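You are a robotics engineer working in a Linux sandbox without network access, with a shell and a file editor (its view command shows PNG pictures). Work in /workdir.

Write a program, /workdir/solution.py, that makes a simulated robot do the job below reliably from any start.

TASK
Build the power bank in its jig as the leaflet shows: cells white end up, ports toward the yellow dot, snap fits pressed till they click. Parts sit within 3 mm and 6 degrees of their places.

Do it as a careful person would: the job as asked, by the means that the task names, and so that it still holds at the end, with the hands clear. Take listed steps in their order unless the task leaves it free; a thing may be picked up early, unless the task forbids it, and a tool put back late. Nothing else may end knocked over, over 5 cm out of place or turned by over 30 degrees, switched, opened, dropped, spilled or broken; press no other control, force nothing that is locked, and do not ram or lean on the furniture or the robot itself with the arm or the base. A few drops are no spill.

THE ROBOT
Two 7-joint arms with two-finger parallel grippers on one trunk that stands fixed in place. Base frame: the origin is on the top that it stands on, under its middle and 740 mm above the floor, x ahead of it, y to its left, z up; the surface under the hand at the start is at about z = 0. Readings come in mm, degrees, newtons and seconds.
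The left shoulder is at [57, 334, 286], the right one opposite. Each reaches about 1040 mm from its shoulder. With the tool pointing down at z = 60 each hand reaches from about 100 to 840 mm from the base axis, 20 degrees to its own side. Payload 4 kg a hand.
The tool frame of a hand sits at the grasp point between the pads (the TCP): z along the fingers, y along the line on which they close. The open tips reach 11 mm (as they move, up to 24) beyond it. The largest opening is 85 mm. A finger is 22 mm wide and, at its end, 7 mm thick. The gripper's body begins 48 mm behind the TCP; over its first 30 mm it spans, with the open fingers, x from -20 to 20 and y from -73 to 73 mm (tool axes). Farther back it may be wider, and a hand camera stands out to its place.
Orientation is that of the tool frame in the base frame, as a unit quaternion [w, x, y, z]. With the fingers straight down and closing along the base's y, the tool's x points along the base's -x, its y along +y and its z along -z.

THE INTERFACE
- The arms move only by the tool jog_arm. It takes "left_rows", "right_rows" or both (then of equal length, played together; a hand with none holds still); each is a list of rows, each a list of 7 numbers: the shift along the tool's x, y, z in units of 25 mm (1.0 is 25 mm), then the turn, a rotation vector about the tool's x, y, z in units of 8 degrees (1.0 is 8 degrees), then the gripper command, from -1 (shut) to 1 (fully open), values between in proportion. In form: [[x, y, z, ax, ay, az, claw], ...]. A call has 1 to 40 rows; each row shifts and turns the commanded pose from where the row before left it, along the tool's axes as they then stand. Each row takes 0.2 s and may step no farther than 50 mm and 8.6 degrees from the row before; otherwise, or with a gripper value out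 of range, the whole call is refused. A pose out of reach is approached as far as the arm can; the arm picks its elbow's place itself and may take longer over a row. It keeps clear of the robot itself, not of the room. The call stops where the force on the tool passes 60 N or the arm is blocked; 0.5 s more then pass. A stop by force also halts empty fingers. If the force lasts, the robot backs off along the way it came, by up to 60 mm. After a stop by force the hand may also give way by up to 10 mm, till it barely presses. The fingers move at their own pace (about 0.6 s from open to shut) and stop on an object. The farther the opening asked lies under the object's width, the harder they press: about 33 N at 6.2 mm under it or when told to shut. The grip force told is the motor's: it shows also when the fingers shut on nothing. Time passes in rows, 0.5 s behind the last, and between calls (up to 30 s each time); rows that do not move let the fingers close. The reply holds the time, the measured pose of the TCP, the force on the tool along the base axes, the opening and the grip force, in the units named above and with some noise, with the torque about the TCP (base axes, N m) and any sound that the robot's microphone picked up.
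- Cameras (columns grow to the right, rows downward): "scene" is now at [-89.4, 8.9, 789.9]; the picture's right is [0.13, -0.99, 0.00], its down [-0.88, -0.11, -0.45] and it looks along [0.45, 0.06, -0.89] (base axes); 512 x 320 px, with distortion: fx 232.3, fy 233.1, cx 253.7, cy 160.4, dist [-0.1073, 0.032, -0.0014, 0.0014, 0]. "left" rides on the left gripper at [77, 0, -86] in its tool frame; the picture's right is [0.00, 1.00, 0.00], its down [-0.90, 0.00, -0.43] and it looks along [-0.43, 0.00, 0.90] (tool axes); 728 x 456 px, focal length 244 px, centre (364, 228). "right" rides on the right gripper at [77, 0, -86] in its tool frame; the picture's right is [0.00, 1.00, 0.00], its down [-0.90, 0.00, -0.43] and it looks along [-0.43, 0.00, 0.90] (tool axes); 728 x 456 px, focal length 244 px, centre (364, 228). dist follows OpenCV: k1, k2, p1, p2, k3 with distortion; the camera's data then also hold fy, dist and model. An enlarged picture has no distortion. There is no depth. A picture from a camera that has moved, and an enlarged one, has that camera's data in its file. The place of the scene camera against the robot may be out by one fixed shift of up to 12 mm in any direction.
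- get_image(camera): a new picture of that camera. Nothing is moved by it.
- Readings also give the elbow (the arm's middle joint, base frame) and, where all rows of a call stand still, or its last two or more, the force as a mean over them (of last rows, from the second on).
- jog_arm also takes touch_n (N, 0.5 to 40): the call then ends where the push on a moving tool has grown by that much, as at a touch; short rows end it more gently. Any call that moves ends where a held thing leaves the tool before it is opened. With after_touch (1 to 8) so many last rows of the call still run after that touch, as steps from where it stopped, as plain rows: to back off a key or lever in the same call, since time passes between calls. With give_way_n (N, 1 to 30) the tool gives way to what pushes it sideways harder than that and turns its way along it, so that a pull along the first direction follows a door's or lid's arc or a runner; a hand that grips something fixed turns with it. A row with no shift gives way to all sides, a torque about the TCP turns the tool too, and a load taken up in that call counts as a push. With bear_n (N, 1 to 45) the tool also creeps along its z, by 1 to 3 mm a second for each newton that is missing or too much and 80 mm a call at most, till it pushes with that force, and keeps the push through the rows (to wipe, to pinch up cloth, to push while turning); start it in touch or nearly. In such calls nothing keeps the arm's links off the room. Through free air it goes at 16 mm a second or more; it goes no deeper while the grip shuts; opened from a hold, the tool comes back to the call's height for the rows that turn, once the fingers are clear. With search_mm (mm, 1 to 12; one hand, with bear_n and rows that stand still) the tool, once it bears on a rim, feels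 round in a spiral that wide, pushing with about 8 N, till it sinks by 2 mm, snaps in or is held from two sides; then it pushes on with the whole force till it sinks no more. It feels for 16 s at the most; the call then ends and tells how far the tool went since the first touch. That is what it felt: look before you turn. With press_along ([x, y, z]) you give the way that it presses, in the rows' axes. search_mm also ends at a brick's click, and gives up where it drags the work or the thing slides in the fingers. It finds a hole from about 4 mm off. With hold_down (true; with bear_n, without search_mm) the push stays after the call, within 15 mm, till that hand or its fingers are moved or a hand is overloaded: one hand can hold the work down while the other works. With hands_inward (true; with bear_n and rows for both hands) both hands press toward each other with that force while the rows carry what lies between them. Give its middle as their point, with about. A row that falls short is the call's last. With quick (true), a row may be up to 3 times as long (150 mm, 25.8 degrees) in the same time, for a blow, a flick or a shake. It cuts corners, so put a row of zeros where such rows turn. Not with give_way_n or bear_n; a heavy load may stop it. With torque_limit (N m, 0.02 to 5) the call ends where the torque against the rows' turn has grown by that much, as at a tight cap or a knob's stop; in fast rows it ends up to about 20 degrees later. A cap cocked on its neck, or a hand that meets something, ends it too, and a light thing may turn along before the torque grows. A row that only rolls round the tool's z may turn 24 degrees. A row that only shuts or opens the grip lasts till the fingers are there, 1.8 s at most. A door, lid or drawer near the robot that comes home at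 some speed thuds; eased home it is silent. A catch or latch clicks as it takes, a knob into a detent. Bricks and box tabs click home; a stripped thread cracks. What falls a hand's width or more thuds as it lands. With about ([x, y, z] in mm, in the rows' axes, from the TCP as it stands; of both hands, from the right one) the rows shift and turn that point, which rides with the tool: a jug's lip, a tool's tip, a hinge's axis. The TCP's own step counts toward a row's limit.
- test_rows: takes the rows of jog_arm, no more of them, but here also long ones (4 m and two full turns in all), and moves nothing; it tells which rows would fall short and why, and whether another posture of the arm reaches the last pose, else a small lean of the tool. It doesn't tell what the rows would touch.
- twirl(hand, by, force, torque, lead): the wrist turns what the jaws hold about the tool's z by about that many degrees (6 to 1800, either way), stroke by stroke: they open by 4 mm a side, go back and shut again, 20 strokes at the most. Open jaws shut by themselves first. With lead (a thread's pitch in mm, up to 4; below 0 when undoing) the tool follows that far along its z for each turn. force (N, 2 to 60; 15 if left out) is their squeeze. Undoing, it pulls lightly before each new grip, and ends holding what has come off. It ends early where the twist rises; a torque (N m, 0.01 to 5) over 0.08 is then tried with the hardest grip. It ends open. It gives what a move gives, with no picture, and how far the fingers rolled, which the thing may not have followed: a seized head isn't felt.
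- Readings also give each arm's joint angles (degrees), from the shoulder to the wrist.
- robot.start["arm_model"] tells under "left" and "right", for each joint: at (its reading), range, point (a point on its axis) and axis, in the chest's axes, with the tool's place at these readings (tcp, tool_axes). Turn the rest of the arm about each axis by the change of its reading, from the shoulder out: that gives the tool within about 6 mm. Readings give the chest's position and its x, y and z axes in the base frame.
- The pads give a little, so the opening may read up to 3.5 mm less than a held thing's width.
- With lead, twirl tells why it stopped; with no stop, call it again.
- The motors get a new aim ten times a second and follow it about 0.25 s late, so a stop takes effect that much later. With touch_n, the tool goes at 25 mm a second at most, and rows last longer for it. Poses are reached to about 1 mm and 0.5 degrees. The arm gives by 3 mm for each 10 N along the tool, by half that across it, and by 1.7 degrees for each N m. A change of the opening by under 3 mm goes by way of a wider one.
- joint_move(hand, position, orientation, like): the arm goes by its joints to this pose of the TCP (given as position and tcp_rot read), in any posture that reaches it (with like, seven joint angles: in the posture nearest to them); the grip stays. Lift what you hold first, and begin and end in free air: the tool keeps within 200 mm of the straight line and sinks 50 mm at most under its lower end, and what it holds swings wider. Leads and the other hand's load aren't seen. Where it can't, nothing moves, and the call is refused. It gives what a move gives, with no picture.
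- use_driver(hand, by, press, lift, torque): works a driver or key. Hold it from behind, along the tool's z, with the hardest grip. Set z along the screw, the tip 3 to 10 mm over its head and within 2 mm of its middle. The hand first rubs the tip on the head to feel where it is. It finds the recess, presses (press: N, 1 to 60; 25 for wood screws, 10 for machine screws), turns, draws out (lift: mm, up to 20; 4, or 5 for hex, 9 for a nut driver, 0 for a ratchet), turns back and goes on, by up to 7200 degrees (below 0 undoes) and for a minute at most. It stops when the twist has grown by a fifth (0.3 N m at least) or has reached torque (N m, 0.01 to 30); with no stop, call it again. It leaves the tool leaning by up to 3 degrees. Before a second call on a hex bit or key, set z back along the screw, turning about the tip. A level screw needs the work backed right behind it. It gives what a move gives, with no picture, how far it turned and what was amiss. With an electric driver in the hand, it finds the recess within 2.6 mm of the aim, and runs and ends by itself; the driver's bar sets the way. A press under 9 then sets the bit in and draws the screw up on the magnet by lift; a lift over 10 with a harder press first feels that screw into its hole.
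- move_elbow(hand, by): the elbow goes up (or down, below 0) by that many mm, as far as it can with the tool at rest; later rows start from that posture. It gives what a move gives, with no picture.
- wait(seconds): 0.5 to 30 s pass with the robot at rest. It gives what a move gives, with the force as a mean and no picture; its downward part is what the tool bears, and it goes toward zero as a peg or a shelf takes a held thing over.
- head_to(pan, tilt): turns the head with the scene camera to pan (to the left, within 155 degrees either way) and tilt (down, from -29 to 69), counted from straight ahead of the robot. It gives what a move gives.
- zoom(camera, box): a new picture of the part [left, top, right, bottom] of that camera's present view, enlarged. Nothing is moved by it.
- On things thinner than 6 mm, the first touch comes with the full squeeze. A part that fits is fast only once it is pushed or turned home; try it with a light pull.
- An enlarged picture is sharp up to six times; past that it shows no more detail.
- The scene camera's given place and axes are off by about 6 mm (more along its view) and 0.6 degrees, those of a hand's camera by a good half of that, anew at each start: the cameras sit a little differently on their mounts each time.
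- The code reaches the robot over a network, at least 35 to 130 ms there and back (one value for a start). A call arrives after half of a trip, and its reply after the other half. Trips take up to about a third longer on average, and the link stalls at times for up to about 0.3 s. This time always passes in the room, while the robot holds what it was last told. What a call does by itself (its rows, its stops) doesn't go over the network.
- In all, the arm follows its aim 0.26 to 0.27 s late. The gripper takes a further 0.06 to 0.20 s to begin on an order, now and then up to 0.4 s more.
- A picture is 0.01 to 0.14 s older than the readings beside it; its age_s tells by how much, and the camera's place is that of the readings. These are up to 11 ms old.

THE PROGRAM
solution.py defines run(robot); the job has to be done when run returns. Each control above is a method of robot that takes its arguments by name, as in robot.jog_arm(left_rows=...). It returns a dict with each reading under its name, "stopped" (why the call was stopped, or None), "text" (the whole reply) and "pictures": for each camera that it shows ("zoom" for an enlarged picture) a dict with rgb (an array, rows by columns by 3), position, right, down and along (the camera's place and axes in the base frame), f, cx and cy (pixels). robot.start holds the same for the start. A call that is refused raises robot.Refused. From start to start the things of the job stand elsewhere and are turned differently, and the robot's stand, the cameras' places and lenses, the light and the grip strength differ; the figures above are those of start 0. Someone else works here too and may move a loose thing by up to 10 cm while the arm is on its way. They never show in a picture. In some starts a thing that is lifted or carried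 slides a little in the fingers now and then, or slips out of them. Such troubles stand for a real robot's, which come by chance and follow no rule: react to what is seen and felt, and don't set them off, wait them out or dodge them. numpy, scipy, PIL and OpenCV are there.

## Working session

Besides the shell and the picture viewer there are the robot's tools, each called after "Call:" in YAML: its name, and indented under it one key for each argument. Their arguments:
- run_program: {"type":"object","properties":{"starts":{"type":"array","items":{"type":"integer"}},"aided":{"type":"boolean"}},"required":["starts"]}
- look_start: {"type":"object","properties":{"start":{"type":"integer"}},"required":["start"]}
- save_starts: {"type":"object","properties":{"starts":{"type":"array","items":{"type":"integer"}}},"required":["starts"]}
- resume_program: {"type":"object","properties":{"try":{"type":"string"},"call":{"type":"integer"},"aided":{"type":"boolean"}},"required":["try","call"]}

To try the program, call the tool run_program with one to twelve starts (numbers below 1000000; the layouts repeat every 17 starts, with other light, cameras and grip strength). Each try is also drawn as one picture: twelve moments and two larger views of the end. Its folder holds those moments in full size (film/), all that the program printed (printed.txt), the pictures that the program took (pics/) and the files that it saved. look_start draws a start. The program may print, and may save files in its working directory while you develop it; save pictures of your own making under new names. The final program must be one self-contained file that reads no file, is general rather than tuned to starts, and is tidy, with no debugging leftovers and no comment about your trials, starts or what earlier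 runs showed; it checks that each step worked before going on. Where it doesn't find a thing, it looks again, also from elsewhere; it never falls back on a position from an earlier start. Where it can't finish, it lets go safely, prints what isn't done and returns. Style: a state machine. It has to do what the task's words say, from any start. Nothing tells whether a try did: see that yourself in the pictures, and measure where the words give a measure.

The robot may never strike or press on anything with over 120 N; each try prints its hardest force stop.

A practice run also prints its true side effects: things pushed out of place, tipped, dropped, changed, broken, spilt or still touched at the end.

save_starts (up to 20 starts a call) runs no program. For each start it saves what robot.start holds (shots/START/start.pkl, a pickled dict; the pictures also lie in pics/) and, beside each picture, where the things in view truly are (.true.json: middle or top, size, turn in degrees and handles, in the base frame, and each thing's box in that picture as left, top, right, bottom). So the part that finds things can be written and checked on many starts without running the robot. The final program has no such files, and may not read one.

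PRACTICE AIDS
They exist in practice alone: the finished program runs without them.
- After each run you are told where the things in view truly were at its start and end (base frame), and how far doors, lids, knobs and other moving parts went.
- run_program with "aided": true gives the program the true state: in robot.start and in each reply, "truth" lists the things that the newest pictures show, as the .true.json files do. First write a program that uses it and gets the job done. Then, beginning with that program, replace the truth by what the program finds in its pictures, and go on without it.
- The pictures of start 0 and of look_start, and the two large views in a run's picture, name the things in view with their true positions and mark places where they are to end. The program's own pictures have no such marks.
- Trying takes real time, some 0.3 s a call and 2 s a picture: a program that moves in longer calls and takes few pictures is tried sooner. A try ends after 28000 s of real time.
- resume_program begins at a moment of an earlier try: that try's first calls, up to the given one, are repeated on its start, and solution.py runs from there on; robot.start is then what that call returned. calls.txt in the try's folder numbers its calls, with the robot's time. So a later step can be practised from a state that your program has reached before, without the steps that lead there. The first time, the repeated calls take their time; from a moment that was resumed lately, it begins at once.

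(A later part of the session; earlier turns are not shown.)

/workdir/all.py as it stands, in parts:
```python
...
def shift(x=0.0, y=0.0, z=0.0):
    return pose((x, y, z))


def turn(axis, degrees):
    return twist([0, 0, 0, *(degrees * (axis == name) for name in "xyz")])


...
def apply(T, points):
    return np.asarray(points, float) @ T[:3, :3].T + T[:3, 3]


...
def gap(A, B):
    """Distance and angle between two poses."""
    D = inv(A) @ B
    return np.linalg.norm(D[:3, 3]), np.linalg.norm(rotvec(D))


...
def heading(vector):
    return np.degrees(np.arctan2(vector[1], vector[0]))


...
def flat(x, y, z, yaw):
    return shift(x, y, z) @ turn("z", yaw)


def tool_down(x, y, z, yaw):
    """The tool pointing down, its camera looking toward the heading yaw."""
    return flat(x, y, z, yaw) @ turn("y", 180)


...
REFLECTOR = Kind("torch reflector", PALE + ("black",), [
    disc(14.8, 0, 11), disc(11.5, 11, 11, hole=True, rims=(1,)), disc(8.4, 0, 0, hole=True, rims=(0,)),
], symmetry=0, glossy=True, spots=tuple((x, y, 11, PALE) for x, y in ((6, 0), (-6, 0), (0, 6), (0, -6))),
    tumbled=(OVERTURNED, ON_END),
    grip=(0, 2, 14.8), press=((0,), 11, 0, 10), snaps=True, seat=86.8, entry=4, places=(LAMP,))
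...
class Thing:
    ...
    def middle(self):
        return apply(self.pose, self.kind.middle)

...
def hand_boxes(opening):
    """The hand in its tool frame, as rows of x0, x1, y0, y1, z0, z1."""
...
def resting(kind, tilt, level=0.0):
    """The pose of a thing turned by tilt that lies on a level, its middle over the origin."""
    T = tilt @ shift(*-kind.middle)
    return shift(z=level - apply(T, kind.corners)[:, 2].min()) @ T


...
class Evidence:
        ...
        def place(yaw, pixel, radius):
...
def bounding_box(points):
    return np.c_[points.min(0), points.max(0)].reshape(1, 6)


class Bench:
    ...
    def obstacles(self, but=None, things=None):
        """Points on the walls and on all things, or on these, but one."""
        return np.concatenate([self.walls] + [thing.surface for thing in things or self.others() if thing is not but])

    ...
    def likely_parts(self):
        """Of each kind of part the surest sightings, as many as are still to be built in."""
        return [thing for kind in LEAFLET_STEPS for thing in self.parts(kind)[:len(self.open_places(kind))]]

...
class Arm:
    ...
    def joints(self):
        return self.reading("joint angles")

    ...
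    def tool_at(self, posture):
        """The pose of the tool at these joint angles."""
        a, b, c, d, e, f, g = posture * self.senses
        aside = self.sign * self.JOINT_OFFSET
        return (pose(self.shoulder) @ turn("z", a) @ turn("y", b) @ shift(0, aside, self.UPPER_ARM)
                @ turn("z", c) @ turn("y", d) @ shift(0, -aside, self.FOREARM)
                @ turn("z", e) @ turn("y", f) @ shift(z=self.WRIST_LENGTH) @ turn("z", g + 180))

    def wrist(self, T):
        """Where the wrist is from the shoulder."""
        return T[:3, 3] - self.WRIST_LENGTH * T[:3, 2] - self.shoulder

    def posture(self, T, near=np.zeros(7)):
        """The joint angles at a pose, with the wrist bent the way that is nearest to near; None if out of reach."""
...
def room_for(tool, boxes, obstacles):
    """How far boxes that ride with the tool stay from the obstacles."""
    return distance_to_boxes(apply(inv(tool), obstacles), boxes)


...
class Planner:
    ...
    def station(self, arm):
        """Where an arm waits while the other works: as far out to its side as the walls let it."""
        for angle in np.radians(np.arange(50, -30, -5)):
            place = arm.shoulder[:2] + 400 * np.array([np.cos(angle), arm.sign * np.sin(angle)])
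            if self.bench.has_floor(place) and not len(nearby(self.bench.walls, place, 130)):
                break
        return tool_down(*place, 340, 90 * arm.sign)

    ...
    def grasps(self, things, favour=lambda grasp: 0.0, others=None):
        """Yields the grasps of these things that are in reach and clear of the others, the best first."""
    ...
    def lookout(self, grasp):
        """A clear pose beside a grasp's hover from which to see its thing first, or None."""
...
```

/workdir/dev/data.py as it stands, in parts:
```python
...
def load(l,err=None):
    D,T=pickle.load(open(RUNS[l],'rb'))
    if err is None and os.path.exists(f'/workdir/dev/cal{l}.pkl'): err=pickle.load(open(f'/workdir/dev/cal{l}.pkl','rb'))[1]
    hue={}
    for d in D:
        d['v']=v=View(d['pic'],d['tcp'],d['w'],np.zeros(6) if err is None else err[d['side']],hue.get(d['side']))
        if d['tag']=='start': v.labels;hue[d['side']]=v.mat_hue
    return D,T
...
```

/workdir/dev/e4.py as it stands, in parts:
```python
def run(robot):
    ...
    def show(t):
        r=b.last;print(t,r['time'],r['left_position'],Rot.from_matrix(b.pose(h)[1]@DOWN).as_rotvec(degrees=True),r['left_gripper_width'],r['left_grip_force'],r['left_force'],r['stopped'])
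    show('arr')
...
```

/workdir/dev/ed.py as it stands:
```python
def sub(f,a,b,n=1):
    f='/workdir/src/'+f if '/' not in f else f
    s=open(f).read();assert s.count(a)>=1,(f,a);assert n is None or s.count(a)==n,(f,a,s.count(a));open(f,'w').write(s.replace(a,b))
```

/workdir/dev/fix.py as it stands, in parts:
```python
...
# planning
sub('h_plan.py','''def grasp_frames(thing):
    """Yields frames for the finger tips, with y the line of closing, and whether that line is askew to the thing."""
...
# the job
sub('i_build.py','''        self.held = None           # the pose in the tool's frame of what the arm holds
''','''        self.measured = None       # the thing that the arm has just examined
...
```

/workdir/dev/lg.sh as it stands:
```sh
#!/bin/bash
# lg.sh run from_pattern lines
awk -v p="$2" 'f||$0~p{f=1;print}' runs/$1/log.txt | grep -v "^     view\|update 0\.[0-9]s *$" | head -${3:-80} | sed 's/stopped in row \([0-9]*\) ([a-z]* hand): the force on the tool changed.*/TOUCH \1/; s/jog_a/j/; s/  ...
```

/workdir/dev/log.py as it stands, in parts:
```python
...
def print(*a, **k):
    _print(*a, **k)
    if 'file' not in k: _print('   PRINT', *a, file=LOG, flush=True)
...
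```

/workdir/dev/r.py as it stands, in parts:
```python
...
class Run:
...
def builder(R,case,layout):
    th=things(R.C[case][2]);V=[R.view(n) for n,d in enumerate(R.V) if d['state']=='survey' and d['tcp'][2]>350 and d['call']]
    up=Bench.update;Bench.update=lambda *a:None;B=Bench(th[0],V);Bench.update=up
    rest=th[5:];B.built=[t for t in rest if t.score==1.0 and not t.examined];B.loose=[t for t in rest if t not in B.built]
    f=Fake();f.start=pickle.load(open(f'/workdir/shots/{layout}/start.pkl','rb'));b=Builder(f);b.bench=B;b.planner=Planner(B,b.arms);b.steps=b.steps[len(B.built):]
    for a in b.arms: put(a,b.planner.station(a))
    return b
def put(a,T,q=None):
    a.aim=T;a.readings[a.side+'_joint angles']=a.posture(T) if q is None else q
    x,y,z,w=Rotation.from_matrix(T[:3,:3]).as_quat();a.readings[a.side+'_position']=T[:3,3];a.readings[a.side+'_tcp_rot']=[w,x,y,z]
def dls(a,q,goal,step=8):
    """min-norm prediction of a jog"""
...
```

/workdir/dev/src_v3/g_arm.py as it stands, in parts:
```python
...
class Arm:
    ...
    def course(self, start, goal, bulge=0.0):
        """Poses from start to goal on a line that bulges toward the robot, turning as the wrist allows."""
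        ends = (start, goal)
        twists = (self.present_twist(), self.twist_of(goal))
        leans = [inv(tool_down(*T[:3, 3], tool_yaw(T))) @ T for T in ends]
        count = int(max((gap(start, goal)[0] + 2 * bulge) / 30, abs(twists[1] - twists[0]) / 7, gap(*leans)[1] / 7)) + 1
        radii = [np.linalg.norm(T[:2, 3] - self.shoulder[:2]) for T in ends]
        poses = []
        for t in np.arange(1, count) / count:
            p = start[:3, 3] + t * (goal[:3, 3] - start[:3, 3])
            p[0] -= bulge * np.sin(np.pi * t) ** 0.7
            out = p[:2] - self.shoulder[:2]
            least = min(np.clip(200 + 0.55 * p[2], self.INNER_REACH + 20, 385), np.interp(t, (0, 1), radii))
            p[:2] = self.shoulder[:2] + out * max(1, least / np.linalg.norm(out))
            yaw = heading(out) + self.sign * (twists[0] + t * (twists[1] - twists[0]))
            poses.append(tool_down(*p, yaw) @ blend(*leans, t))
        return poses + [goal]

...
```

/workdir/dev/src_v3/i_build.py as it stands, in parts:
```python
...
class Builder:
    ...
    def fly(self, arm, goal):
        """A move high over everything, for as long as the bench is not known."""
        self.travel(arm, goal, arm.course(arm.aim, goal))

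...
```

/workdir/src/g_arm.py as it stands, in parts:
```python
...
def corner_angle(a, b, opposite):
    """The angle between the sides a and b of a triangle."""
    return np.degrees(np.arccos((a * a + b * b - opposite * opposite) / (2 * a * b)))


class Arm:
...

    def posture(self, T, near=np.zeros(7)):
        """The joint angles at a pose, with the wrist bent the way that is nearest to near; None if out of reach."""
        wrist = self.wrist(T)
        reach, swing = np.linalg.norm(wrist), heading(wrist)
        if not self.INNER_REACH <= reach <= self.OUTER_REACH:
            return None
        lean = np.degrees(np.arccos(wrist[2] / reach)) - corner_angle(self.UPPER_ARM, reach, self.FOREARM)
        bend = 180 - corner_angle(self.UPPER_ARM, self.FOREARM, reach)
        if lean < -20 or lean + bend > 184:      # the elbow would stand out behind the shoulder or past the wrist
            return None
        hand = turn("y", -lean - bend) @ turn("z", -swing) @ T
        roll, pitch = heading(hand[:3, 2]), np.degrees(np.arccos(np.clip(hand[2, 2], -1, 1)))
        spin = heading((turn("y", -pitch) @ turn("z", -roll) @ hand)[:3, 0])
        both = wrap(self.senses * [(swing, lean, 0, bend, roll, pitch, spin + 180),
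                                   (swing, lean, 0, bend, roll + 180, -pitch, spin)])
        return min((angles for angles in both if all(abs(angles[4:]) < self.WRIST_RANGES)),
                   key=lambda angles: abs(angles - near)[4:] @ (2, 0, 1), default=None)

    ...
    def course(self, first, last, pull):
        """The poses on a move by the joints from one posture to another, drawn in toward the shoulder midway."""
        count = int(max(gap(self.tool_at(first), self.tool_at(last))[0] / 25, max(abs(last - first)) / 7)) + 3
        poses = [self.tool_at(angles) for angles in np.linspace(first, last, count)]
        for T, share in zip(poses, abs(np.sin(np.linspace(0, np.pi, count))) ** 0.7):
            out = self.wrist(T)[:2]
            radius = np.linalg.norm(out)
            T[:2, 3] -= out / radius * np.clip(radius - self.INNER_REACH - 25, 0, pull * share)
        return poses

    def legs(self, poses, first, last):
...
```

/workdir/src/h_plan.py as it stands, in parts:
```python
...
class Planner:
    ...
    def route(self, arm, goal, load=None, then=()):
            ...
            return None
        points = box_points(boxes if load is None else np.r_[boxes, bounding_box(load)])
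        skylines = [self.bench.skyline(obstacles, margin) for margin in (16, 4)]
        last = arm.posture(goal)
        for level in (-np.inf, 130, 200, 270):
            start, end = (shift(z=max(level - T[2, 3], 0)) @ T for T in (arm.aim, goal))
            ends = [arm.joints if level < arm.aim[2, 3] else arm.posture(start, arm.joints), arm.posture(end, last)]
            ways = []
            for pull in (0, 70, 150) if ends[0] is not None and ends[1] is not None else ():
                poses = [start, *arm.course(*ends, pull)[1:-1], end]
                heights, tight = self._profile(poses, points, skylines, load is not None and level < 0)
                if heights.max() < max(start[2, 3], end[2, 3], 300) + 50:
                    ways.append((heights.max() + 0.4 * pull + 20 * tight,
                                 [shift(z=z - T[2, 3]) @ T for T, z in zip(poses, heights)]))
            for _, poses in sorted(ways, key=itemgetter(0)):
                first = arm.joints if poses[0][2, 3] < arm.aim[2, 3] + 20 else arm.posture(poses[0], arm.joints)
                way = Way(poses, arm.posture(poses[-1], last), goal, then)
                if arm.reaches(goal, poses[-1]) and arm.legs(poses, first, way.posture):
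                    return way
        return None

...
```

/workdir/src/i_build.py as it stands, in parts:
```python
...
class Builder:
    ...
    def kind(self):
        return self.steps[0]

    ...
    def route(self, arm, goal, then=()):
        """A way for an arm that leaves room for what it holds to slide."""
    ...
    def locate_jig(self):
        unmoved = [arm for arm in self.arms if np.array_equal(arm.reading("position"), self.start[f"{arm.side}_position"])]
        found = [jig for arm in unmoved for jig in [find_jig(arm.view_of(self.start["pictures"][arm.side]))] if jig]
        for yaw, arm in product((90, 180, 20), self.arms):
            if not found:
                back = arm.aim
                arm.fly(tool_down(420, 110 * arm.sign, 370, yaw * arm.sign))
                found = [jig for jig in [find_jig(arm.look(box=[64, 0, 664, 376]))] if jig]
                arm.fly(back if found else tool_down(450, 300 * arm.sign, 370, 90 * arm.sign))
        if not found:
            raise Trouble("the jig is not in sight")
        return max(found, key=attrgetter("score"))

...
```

```bash
cd /workdir/dev; cat > x0.py <<'E'
from ed import sub
f='i_build.py'
sub(f,"                back = arm.aim\n","")
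sub(f,"arm.fly(back if found else tool_down(450, 300 * arm.sign, 370, 90 * arm.sign))","arm.fly(tool_down(440, 270 * arm.sign, 370, 90 * arm.sign))")
E
python3 x0.py; cat > sim.py <<'E'
from r import *
import time
def aside(a,q):
    A,B,C,D=(q*a.senses)[:4];E=apply(turn('z',A)@turn('y',B),[0,a.sign*11.8,421]);w=a.wrist(a.tool_at(q));return np.cross(w,E)[2]/np.linalg.norm(w[:2])
def simgo(b,a,way,load=None,st=None):
    """plays a way; returns seconds, legs, least room, elbow swing"""
    q=a.joints;sec=0;room=99;obs=b.bench.obstacles();boxes=hand_boxes(a.opening);sw=0
    if load is not None: boxes=np.r_[boxes,bounding_box(load)]
    if gap(a.aim,way.poses[0])[0]>1: q=dls(a,q,way.poses[0],25);sec+=.7+gap(a.aim,way.poses[0])[0]/225;sw=abs(aside(a,q))
    legs=a.legs(way.poses,q,way.posture)
    if not legs: put(a,way.poses[0],q);return None
    zs=[]
    for T,p in legs:
        for qq in np.linspace(q,p,int(abs(p-q).max()/4)+3)[1:]:
            F=a.tool_at(qq);room=min(room,room_for(F,boxes,obs));zs.append(F[2,3])
        sec+=.6+abs(p-q).max()/20;q=p
    q=dls(a,q,way.goal,25);sec+=.7+gap(way.poses[-1],way.goal)[0]/125;put(a,way.goal,q);sw=max(sw,abs(aside(a,q)));lim=0
    for T in way.then: q=dls(a,q,T,25);sw=max(sw,abs(aside(a,q)));lim=max(lim,(abs(q)-[175,126,175,145,175,117,175]).max())
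    return sec,len(legs),room,sw,lim,np.mean(zs),max(zs)
E
cat > x.py <<'E'
from sim import *
rng=np.random.default_rng(0)
for run,lay in (('023_start53',53),('023_start61',61),('023_start54',54)):
  R=Run(run);ups=[i for i,c in enumerate(R.C) if c[0]=='update']
  for case in (ups[4],ups[len(ups)//2]):
    b=builder(R,case,lay);res=[];t0=time.time();nn=0;fail=[]
    for thing in b.bench.likely_parts():
        for variant in (0,1):
            t=thing
            if variant:
                t=Thing(thing.kind,flat(*thing.middle[:2],0,rng.uniform(0,360))@resting(thing.kind,thing.kind.tumbled[rng.integers(len(thing.kind.tumbled))]),1,True)
            keep=b.bench.loose;b.bench.loose=[x for x in keep if x is not thing]+[t]
            gs=list(islice(b.planner.grasps([t]),12))
            for g in gs[:1]+gs[-1:]:
                lk=b.planner.lookout(g);a=g.arm
                if lk is None: continue
                for o in b.arms:
                    if o is not a: put(o,b.planner.station(o))
                a.opening=g.opening;a.readings[a.side+'_gripper_width']=g.opening
                t1=time.time();way=b.planner.route(a,lk,None,(g.hover,g.tool,shift(z=90)@g.tool));nn+=time.time()-t1
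                lean=np.degrees(np.arccos(-g.tool[2,2]))
                r=way and simgo(b,a,way)
                if not r: fail.append((t.kind.name,a.side,round(lean),g.tool[:3,3].round(),'way' if way else 'noway',a.joints.round(),a.posture(lk).round()));continue
                res.append((lean,)+r)
                if r[2]<5 or r[3]>90 or r[4]>0: print('   ',t.kind.name,a.side,g.tool[:3,3].round(),np.round(res[-1]),a.joints.round())
            b.bench.loose=keep
    res=np.array(res);print(run,case,len(res),'fail',len(fail),'mean',res.mean(0),'max',res.max(0),'minroom',res[:,3].min(),'route s %.2f'%(nn/len(res)))
    for f in fail: print('   FAIL',*f)
E
timeout 550 python3 x.py
```

```text
023_start53 4 57 fail 3 mean [ 11.84   8.3    2.4   17.22  15.59   0.   181.83 217.88] max [ 50.    22.19  12.    18.    43.77   0.   283.75 340.01] minroom 8.741188271953753 route s 0.19
   FAIL cell left 0 [480. 371.  56.] noway [-58.  36.  -0. 126. 111. -54. -22.] [ -11.   25.    0.   99.    0.   56. -152.]
   FAIL torch reflector left 50 [ 81. -89.  25.] noway [104.  52.   0.  69.   8.  88.  14.] [ 50.  53.   0.  92. -34.  78. 155.]
   FAIL torch reflector left 0 [ 69. -95.  25.] noway [104.  52.   0.  69.   8.  88.  14.] [ 83.  28.   0. 108.   0.  44. -11.]
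023_start53 47 30 fail 5 mean [  8.67   8.12   1.63  17.25  14.23   0.   182.55 221.6 ] max [ 50.    17.25   6.    18.    52.1    0.   283.75 340.01] minroom 10.260733843734007 route s 0.23
   FAIL cell right 50 [161. 330.  56.] noway [-15.  12.   0.  86.   0.  81. 105.] [ 55.  43.   0. 103.  91. -40. -46.]
   FAIL torch reflector left 0 [ 67. -88.  25.] noway [  79.   66.   -0.   35.   22.  100. -133.] [ 92.  32.   0.  99.   0.  49. -62.]
   FAIL torch reflector left 30 [  60. -100.   27.] noway [  79.   66.   -0.   35.   22.  100. -133.] [104.  52.   0.  69.   8.  88.  14.]
   FAIL torch reflector left 0 [ 73. -91.  25.] noway [  79.   66.   -0.   35.   22.  100. -133.] [ 90.  32.   0.  98.   0.  49. -68.]
   FAIL torch reflector left 15 [ 67. -88.  27.] noway [  79.   66.   -0.   35.   22.  100. -133.] [93. 41.  0. 85. -3. 69. -9.]
023_start61 4 65 fail 1 mean [ 10.38   8.59   2.37  17.87  14.05   0.   186.17 225.39] max [ 50.    20.96  10.    18.    44.15   0.   278.68 340.06] minroom 10.824898199845645 route s 0.13
   FAIL cell right 50 [ 432. -186.   56.] noway [ 13.  23.  -0. 103.   0.  54.  32.] [  58.   51.    0.   84.   28.   88. -154.]
023_start61 56 28 fail 0 mean [ 11.25   8.42   2.11  18.    16.     0.   158.93 177.39] max [ 50.    12.39   7.    18.    53.37   0.   278.68 340.02] minroom 18.0 route s 0.11
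023_start54 4 53 fail 3 mean [  8.11   8.19   2.51  17.53  13.82   0.   187.07 226.08] max [ 50.    21.53  10.    18.    53.67   0.   313.48 350.44] minroom 6.665390718147137 route s 0.13
   FAIL cell left 0 [461. 352.  56.] noway [  47.   40.    1.  126. -123.  -56.   16.] [  1.  25.   0. 100.   0.  55. -46.]
   FAIL torch reflector right 50 [458.  42.  25.] noway [39. 43.  0. 76. -0. 60.  6.] [  9.  44.   0. 121.  79. -46. -19.]
   FAIL top cap left 0 [ 338. -226.   28.] noway [-45.  12.   0.  87.   0.  81. 135.] [  60.   55.    0.   53.    0.   72. -151.]
023_start54 69 21 fail 1 mean [ 10.71   8.37   2.52  18.    16.34   0.   191.26 240.99] max [ 50.    15.91   9.    18.    40.87   0.   278.6  340.02] minroom 18.0 route s 0.14
   FAIL top cap left 0 [ 338. -226.   28.] noway [-45.  12.   0.  87.   0.  81. 135.] [  60.   55.    0.   53.    0.   72. -151.]
```

```bash
cd /workdir/dev; cat > x1.py <<'E'
from sim import *
def why(b,a,q0,q1,op=30):
    for o in b.arms: put(o,b.planner.station(o))
    put(a,a.tool_at(np.array(q0,float)),np.array(q0,float));goal=a.tool_at(np.array(q1,float));a.opening=op;a.readings[a.side+'_gripper_width']=op
    P=Planner._profile
    def prof(s,poses,points,sk,low):
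        h,t=P(s,poses,points,sk,low);print('  ',h.round().astype(int),t);return h,t
    Planner._profile=prof;print(a.aim[:3,3],goal[:3,3],room_for(a.aim,hand_boxes(op),b.bench.obstacles()),room_for(goal,hand_boxes(op),b.bench.obstacles()));w=b.planner.route(a,goal);Planner._profile=P;print(w and len(w.poses))
R=Run('023_start53');ups=[i for i,c in enumerate(R.C) if c[0]=='update'];b=builder(R,ups[4],53);l,r=b.arms
print(b.planner.station(l)[:3,3],b.planner.station(r)[:3,3],[(t.kind.name,t.middle.round()) for t in b.bench.loose if t.kind is REFLECTOR])
why(b,l,[-58,36,0,126,111,-54,-22],[-11,25,0,99,0,56,-152])
why(b,l,[104,52,0,69,8,88,14],[83,28,0,108,0,44,-11])
why(b,r,[-15,12,0,86,0,81,105],[55,43,0,103,91,-40,-46])
E
timeout 100 python3 x1.py
```

```text
[387.86 559.43 340.  ] [ 446.57 -433.53  340.  ] [('torch reflector', array([ 67., -88.,   7.]))]
[425.26 473.81 127.24] [490.39 413.62 182.67] 18.0 18.0
   [129 129 130 131 131 673 676 678 679 679 679 673 672 597 597 162 164 168 174 183 183] 2
   [129 129 130 131 131 132 133 139 144 149 153 156 158 159 161 162 164 168 174 183 183] 3
   [129 129 130 131 131 132 133 139 144 149 153 156 158 159 161 162 164 168 174 183 183] 0
   [130 130 130 131 131 674 676 678 680 680 680 674 673 597 597 163 165 168 174 183 183] 2
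   [130 130 130 131 131 132 136 142 147 152 155 158 160 161 162 163 165 168 174 183 183] 3
   [130 130 130 131 131 132 136 142 147 152 155 158 160 161 162 163 165 168 174 183 183] 0
   [200 200 205 211 217 679 683 687 687 687 680 676 588 588 217 210 204 198 200 200] 3
   [200 200 205 211 217 223 228 232 233 587 587 587 229 224 217 210 204 198 200 200] 3
   [200 200 205 211 217 223 228 232 233 233 233 232 229 224 217 210 204 198 200 200] 0
   [276 285 297 310 323 335 544 690 712 720 721 721 721 718 615 615 615 298 286 276 270 270] 3
   [276 285 297 310 323 335 345 352 696 696 696 699 699 699 613 324 311 298 286 276 270 270] 2
   [276 285 297 310 323 335 345 352 356 356 356 356 353 346 336 324 311 298 286 276 270 270] 3
None
[  -7.6  -119.6   115.49] [110.87 -82.67 122.55] 18.0 18.0
   [131 131 424 424 424 131 130 130 129] 1
   [712 716 716 716 716 716 714 678 467] 1
   [716 716 716 716 716 716 715 708 677] 0
   [131 131 424 424 424 131 130 130 130] 1
   [712 716 716 716 716 716 714 678 467] 1
   [716 716 716 716 716 716 715 708 677] 0
   [200 449 449 449 198 199 200 200] 1
   [712 716 716 716 716 714 707 468] 1
   [715 716 716 716 716 710 709 678] 0
   [270 448 448 448 270 270 270 270] 1
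   [712 716 716 716 716 714 688 468] 1
   [715 716 716 716 716 710 709 678] 0
None
[ 450.31 -434.53  344.85] [237.2  269.01 135.1 ] 18.0 18.0
   [345 345 336 328 322 316 311 307 303 300 702 702 721 721 721 283 695 695 714 714 714 697 697 314 313 290 239 193 183 172 162 152 143] 2
   [345 345 336 328 322 316 311 307 303 300 298 295 292 290 287 283 280 313 313 314 314 314 313 288 268 222 204 193 183 172 162 152 143] 1
   [345 345 336 328 322 316 311 307 303 300 298 295 292 290 287 283 280 275 270 264 257 250 242 233 224 214 204 193 183 172 162 152 143] 0
   [345 345 336 328 322 316 311 307 303 300 702 702 721 721 721 283 695 695 714 714 714 697 697 314 313 290 239 193 183 172 162 152 143] 2
   [345 345 336 328 322 316 311 307 303 300 298 295 292 290 287 283 280 313 313 314 314 314 313 288 268 222 204 193 183 172 162 152 143] 1
   [345 345 336 328 322 316 311 307 303 300 298 295 292 290 287 283 280 275 270 264 257 250 242 233 224 214 204 193 183 172 162 152 143] 0
   [345 345 338 333 329 326 325 326 328 701 718 722 722 722 722 720 722 722 723 723 723 720 696 314 300 282 271 259 247 235 223 211] 2
   [345 345 338 333 329 326 325 326 328 330 332 333 334 335 335 335 334 333 331 327 322 317 313 301 292 282 271 259 247 235 223 211] 0
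   [345 345 338 333 329 326 325 326 328 330 332 333 334 335 335 335 334 333 331 327 322 317 309 301 292 282 271 259 247 235 223 211] 0
   [345 345 340 339 342 347 352 358 365 697 723 723 723 723 723 724 724 724 724 724 724 724 693 387 378 367 356 343 329 314 300 285] 2
   [345 345 340 339 342 347 352 358 365 372 379 386 392 397 402 404 406 406 406 406 403 400 394 387 378 367 356 343 329 314 300 285] 1
   [345 345 340 339 342 347 352 358 365 372 379 386 392 397 402 404 406 406 406 406 403 400 394 387 378 367 356 343 329 314 300 285] 0
None
```

```bash
cd /workdir/dev; cat > x0.py <<'E'
from ed import sub
f='g_arm.py'
sub(f,'''    def posture(self, T, near''','''    def folding(self, wrist):
        """How far the upper arm leans and the elbow bends to put the wrist at a place."""
        reach = np.linalg.norm(wrist)
        lean = np.degrees(np.arccos(wrist[2] / reach)) - corner_angle(self.UPPER_ARM, reach, self.FOREARM)
        return np.array([lean, 180 - corner_angle(self.UPPER_ARM, self.FOREARM, reach)])

    def posture(self, T, near''')
sub(f,'''        reach, swing = np.linalg.norm(wrist), heading(wrist)
        if not self.INNER_REACH <= reach <= self.OUTER_REACH:
            return None
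        lean = np.degrees(np.arccos(wrist[2] / reach)) - corner_angle(self.UPPER_ARM, reach, self.FOREARM)
        bend = 180 - corner_angle(self.UPPER_ARM, self.FOREARM, reach)
''','''        if not self.INNER_REACH <= np.linalg.norm(wrist) <= self.OUTER_REACH:
            return None
        swing, (lean, bend) = heading(wrist), self.folding(wrist)
''')
sub(f,"np.arccos((a * a + b * b - opposite * opposite) / (2 * a * b))","np.arccos(np.clip((a * a + b * b - opposite * opposite) / (2 * a * b), -1, 1))")
sub(f,'''        poses = [self.tool_at(angles) for angles in np.linspace(first, last, count)]
        for T, share in zip(poses, abs(np.sin(np.linspace(0, np.pi, count))) ** 0.7):
            out = self.wrist(T)[:2]
            radius = np.linalg.norm(out)
            T[:2, 3] -= out / radius * np.clip(radius - self.INNER_REACH - 25, 0, pull * share)
        return poses
''','''        poses = []
        for angles, share in zip(np.linspace(first, last, count), abs(np.sin(np.linspace(0, np.pi, count))) ** 0.7):
            wrist = self.wrist(self.tool_at(angles))
            radius = np.linalg.norm(wrist[:2])
            kept = max(1 - pull * share / radius, min((self.INNER_REACH + 25) / radius, 1))
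            lean, bend = self.folding(wrist * (kept, kept, 1)) - self.folding(wrist)
            poses.append(self.tool_at(angles + (0, lean, 0, bend, 0, -(lean + bend) * np.cos(np.radians(angles[4])), 0)))
        return poses
''')
f='h_plan.py'
sub(f,"for pull in (0, 70, 150) if","for pull in (0, 70, 150, -70) if")
sub(f,"0.4 * pull +","0.4 * abs(pull) +")
E
python3 x0.py; timeout 550 python3 x.py
```

```text
023_start53 4 58 fail 2 mean [ 11.64   8.14   2.1   17.23  15.83   0.   183.76 220.67] max [ 50.    18.44   8.    18.    43.77   0.   283.75 340.01] minroom 8.741188271953753 route s 0.22
   FAIL torch reflector left 50 [ 81. -89.  25.] noway [104.  52.   0.  69.   8.  88.  14.] [ 50.  53.   0.  92. -34.  78. 155.]
   FAIL torch reflector left 0 [ 69. -95.  25.] noway [104.  52.   0.  69.   8.  88.  14.] [ 83.  28.   0. 108.   0.  44. -11.]
023_start53 47 31 fail 4 mean [ 10.     8.73   2.23  17.27  15.31   0.   182.12 219.68] max [ 50.    21.72  12.    18.    52.1    0.   289.68 340.01] minroom 10.260733843734007 route s 0.29
   FAIL torch reflector left 0 [ 67. -88.  25.] noway [  79.   66.   -0.   35.   22.  100. -133.] [ 92.  32.   0.  99.   0.  49. -62.]
   FAIL torch reflector left 30 [  60. -100.   27.] noway [  79.   66.   -0.   35.   22.  100. -133.] [104.  52.   0.  69.   8.  88.  14.]
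   FAIL torch reflector left 0 [ 73. -91.  25.] noway [  79.   66.   -0.   35.   22.  100. -133.] [ 90.  32.   0.  98.   0.  49. -68.]
   FAIL torch reflector left 15 [ 67. -88.  27.] noway [  79.   66.   -0.   35.   22.  100. -133.] [93. 41.  0. 85. -3. 69. -9.]
023_start61 4 65 fail 1 mean [ 10.38   8.5    2.29  17.87  14.25   0.   187.2  226.44] max [ 50.    20.96  10.    18.    44.15   0.   278.68 340.06] minroom 10.824898199845645 route s 0.22
   FAIL cell right 50 [ 432. -186.   56.] noway [ 13.  23.  -0. 103.   0.  54.  32.] [  58.   51.    0.   84.   28.   88. -154.]
023_start61 56 28 fail 0 mean [ 11.25   8.42   2.11  18.    16.     0.   158.94 177.41] max [ 50.    12.39   7.    18.    53.37   0.   278.68 340.02] minroom 18.0 route s 0.18
023_start54 4 55 fail 1 mean [  8.73   8.12   2.53  17.55  14.22   0.   189.4  227.05] max [ 50.    21.24  11.    18.    53.67   0.   313.48 350.44] minroom 6.665390718147137 route s 0.19
   FAIL top cap left 0 [ 338. -226.   28.] noway [-45.  12.   0.  87.   0.  81. 135.] [  60.   55.    0.   53.    0.   72. -151.]
023_start54 69 21 fail 1 mean [ 10.71   8.65   2.67  18.    16.76   0.   193.33 244.27] max [ 50.    21.86  12.    18.    49.77   0.   278.6  340.02] minroom 18.0 route s 0.19
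   FAIL top cap left 0 [ 338. -226.   28.] noway [-45.  12.   0.  87.   0.  81. 135.] [  60.   55.    0.   53.    0.   72. -151.]
```

```bash
cd /workdir/dev; cat > x1.py <<'E'
import glob,json,numpy as np
for n in list(range(17))+[53]:
    seen={}
    for f in glob.glob(f'/workdir/shots/{n}/**/*.true.json',recursive=True):
        d=json.load(open(f));d=d if isinstance(d,list) else d.get('things',d)
        for t in d:
            c=t.get('centre') or t.get('middle')
            if c: seen[(t['name'],round(c[0]),round(c[1]))]=t
    print(n,len(seen),[(k,seen[k].get('tilt')) for k in sorted(seen,key=lambda k:k[1])[:2]],[(k,t.get('tilt')) for k,t in seen.items() if (t.get('tilt') or 0)>10])
E
python3 x1.py; cd ..; grep -n "reflector" runs/023_start53/log.txt | head -20 | cut -c1-220
```

```text
0 16 [(('white bottom cap', 138, 230), 0), (('charge board', 175, -253), 0)] []
1 16 [(('white bottom cap', 149, 133), 0), (('white top cap', 185, -113), 0)] []
2 16 [(('white bottom cap', 149, 228), 0), (('purple cell', 153, 346), 0)] [(('dust stopper', 382, 13), 90)]
3 16 [(('purple cell', 109, 162), 0), (('white bottom cap', 173, 220), 0)] []
4 16 [(('white bottom cap', 243, -46), 0), (('yellow torch lens', 266, -204), 0)] []
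5 16 [(('charge board', 108, 52), 0), (('white bottom cap', 139, 240), 0)] []
6 16 [(('white bottom cap', 177, -21), 0), (('purple cell', 232, 61), 0)] []
7 16 [(('torch reflector', 107, -270), 0), (('white bottom cap', 155, 163), 0)] []
8 16 [(('black cell holder', 125, -37), 0), (('charge board', 172, -253), 0)] []
9 16 [(('white top cap', 169, 165), 0), (('white bottom cap', 251, 373), 0)] []
10 15 [(('white bottom cap', 162, -151), 0), (('red cell holder', 216, 21), 0)] [(('dust stopper', 329, -194), 90)]
11 16 [(('white top cap', 170, -455), 0), (('black cell holder', 183, 78), 0)] []
12 15 [(('red cell holder', 20, 172), 0), (('yellow torch lens', 114, 8), 0)] []
13 16 [(('black cell holder', 173, 277), 0), (('purple cell', 208, 376), 0)] []
14 16 [(('purple cell', 153, 20), 0), (('white bottom cap', 202, -94), 0)] []
15 16 [(('white bottom cap', 98, 52), 0), (('purple cell', 294, 211), 0)] []
16 16 [(('black cell holder', 134, 136), 0), (('white bottom cap', 211, 336), 0)] []
53 15 [(('white bottom cap', 149, 228), 0), (('purple cell', 153, 346), 0)] [(('dust stopper', 382, 13), 90)]
64:      + torch reflector [ 66.7 -88.4   7.4] yaw 60.0 tilt 90.0 lvl 0.0 s 0.59
721:      + torch reflector [ 699.8 -184.6    5.5] yaw 0.0 tilt 0.0 lvl 0.0 s 0.62
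725:      - torch reflector [ 66.7 -88.4   7.4] yaw 60.0 tilt 90.0 lvl 0.0 s 0.59
777:CHOOSE torch reflector@7 t=1052 real=1414 cpu=277
782:CHOOSE torch reflector@7 t=1062 real=1423 cpu=278
786:CHOOSE torch reflector@7 t=1066 real=1427 cpu=278
790:CHOOSE torch reflector@7 t=1069 real=1431 cpu=279
794:CHOOSE torch reflector@7 t=1073 real=1434 cpu=280
798:CHOOSE torch reflector@7 t=1077 real=1438 cpu=280
802:CHOOSE torch reflector@7 t=1081 real=1442 cpu=281
806:CHOOSE torch reflector@7 t=1085 real=1445 cpu=282
810:CHOOSE torch reflector@7 t=1089 real=1449 cpu=282
814:CHOOSE torch reflector@7 t=1094 real=1453 cpu=283
818:CHOOSE torch reflector@7 t=1099 real=1458 cpu=284
822:CHOOSE torch reflector@7 t=1103 real=1462 cpu=284
825:   grasp right torch reflector [ 699.8 -184.6    5.5] yaw 0.0 tilt 0.0 lvl 0.0 s 0.62 tool [ 687.38 -189.74   26.53] yaw -158 lean 45 open 27 w 14.8 detours 0 cost 130
826:EXAMINE torch reflector@7 t=1109 real=1467 cpu=285
831:   measure case 72 torch reflector [ 699.8 -184.6    5.5] yaw 0.0 tilt 0.0 lvl 0.0 s 0.62 -> torch reflector [ 705.1 -194.4    5.5] yaw 0.0 tilt 0.0 lvl 0.0 s 0.23 1.2s 
832:   PRINT The torch reflector is not where it was seen.
836:      - torch reflector [ 699.8 -184.6    5.5] yaw 0.0 tilt 0.0 lvl 0.0 s 0.62
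```

```bash
cd /workdir; dev/lg.sh 023_start61 "CHOOSE charge board" 32 200; echo; dev/lg.sh 023_start54 "DEV FLIPPED" 75 200 | grep -v "^ #"
```

```text
CHOOSE charge board@8 t=579
 #323 584.0 l j n=20 [454.6 299.8 340.8] w 0.0 F [ 1. -0.2 -0.2] ('E', [144.0, 330.0, 696.0], [4.0, 12.0, -1.0, 87.0, 0.0, 81.0, 86.0])
 #325 592.6 r j n=37 [ 316. -293.1 124.7] w 18.6 F [0. 0.4 0.5] ('E', [181.0, -303.0, 686.0], [15.0, 17.0, -10.0, 130.0, 23.0, 43.0, -140.0])
 grasp right charge board [ 355.7 -354.1 6.5] yaw 84.0 s 0.96 tool [ 358.89 -323.58 30.29] yaw 84 lean 15 open 19 w 7.0 detours 0 cost 144
EXAMINE charge board@8 t=593
 update 2.4s 
 + torch reflector [ 219.2 -293.1 5.5] lvl 0.0 s 0.74 
 - torch reflector [ 221. -294.2 5.5] lvl 0.0 s 0.70
 #328 597.6 r j n=3 [ 359.6 -311.2 75.6] w 18.6 F [0. 0.1 0.1] 
 measure case 38 charge board [ 355.7 -354.1 6.5] yaw 84.0 s 0.96 -> charge board [ 355.9 -353.2 6.5] yaw 83.2 s 0.72 2.6s TRUE [356.0, -353.0, 7.0] yaw -96.0 tilt 0
CHOOSE charge board@8 t=599
 #332 609.0 r j n=31 [ 397.5 -380.6 113.6] w 18.6 F [-0.1 -0.1 -0.3] ('E', [131.0, -722.0, 416.0], [-78.0, 73.0, -90.0, 116.0, 50.0, 63.0, 54.0])
 #333 612.7 r move_ n=0 [ 397.2 -380.7 113.7] w 18.6 F [-0.7 0.4 0.9] ('E', [210.0, -499.0, 642.0], [-47.0, 32.0, -19.0, 117.0, -24.0, 47.0, 132.0])
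 grasp right charge board [ 355.9 -353.2 6.5] yaw 83.2 s 0.80 tool [ 358.77 -328.98 30.52] yaw -97 lean 30 open 19 w 7.0 detours 0 cost 139
EXAMINE charge board@8 t=613
 update 4.7s 
 #336 619.9 r j n=3 [ 355.8 -349.9 71.1] w 18.6 F [-0.2 0.3 -0.2] 
 measure case 40 charge board [ 355.9 -353.2 6.5] yaw 83.2 s 0.80 -> charge board [ 355.2 -352.3 6.5] yaw 83.5 s 0.83 3.7s TRUE [356.0, -353.0, 7.0] yaw -96.0 tilt 0
CHOOSE charge board@8 t=621
SEARCH charge board@8 t=621
 #340 627.8 r j n=9 [ 334. -238.9 200.2] w 18.6 F [ 0.3 -0.6 0.4] ('E', [103.0, -328.0, 703.0], [8.0, 6.0, -11.0, 122.0, 1.0, 52.0, 70.0])
CHOOSE charge board@8 t=629
SEARCH charge board@8 t=629
 #344 631.3 r j n=5 [ 425.6 -238.7 200.5] w 18.6 F [ 0.9 -1.2 0.8] 
 update 4.0s 
CHOOSE charge board@8 t=632
SEARCH charge board@8 t=632
 #348 641.2 r j n=17 [ 312.9 -639.9 339.8] w 18.6 F [-1. 0.5 0.2] ('E', [125.0, -392.0, 694.0], [-40.0, 12.0, 14.0, 87.0, -3.0, 82.0, 144.0])
 #350 646.6 l j n=22 [ 225. -239.4 288.9] w 0.0 F [-0.9 0.2 -0.1] ('E', [180.0, 70.0, 594.0], [66.0, 43.0, -20.0, 48.0, 13.0, 90.0, 39.0])
CHOOSE charge board@8 t=648
SEARCH charge board@8 t=648
 #354 653.9 l j n=22 [455.4 299.2 341.2] w 0.0 F [ 0.2 -0.6 0.1] ('E', [144.0, 333.0, 698.0], [2.0, 12.0, -3.0, 87.0, 1.0, 81.0, 85.0])

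DEV FLIPPED
CHOOSE torch reflector@7 t=744
 grasp right torch reflector [ 490. -125. 5.5] yaw -60.0 s 0.80 tool [ 490. -125. 26.4] yaw -127 lean -0 open 27 w 14.8 detours 0 cost -4
EXAMINE torch reflector@7 t=749
 measure case 55 torch reflector [ 490. -125. 5.5] yaw -60.0 s 0.70 -> torch reflector [ 489.8 -120.6 5.5] lvl 0.0 s 0.61 1.4s TRUE [490.0, -121.0, 6.0] yaw 13.0 tilt 180
CHOOSE torch reflector@7 t=754
 grasp right torch reflector [ 489.8 -120.6 5.5] lvl 0.0 s 0.80 tool [ 489.85 -120.64 26.4 ] yaw -135 lean -0 open 27 w 14.8 detours 0 cost -45
TAKE torch reflector@7 t=754
CARRY torch reflector@7 t=762
 truly off [-0.45 0. -0.4 ] from grip [-0.04 -0.07 -0.4 ] tilt 180
 held case 56 torch reflector moved [ 0.41 -0.08 0. ] [ 0. -0. -0.] support 0.81 n 67 0.2s
 goal [379.87 90.26 98.8 ] tool z 125.10
INSERT torch reflector@7 t=767
PRESS torch reflector@7 t=775
 press home z 133.60 []
INSPECT torch reflector@7 t=793
 measure case 57 torch reflector [379.9 90.3 104.3] yaw 89.9 tilt 0.0 lvl 98.8 s 1.00 -> torch reflector [378.7 88.7 105.2] lvl 99.7 s 0.60 1.1s TRUE [379.0, 90.0, 104.0] yaw 59.0 tilt 180
PRESS torch reflector@7 t=802
 press home z 133.60 []
INSPECT torch reflector@7 t=822
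 measure case 58 torch reflector [379.9 90.3 104.3] yaw 89.9 tilt 0.0 lvl 98.8 s 1.00 -> torch reflector [379.8 91.2 107.3] yaw 89.9 tilt 0.0 lvl 101.8 s 0.71 1.1s TRUE [379.0, 89.0, 104.0] yaw 59.0 t
PRESS torch reflector@7 t=832
```

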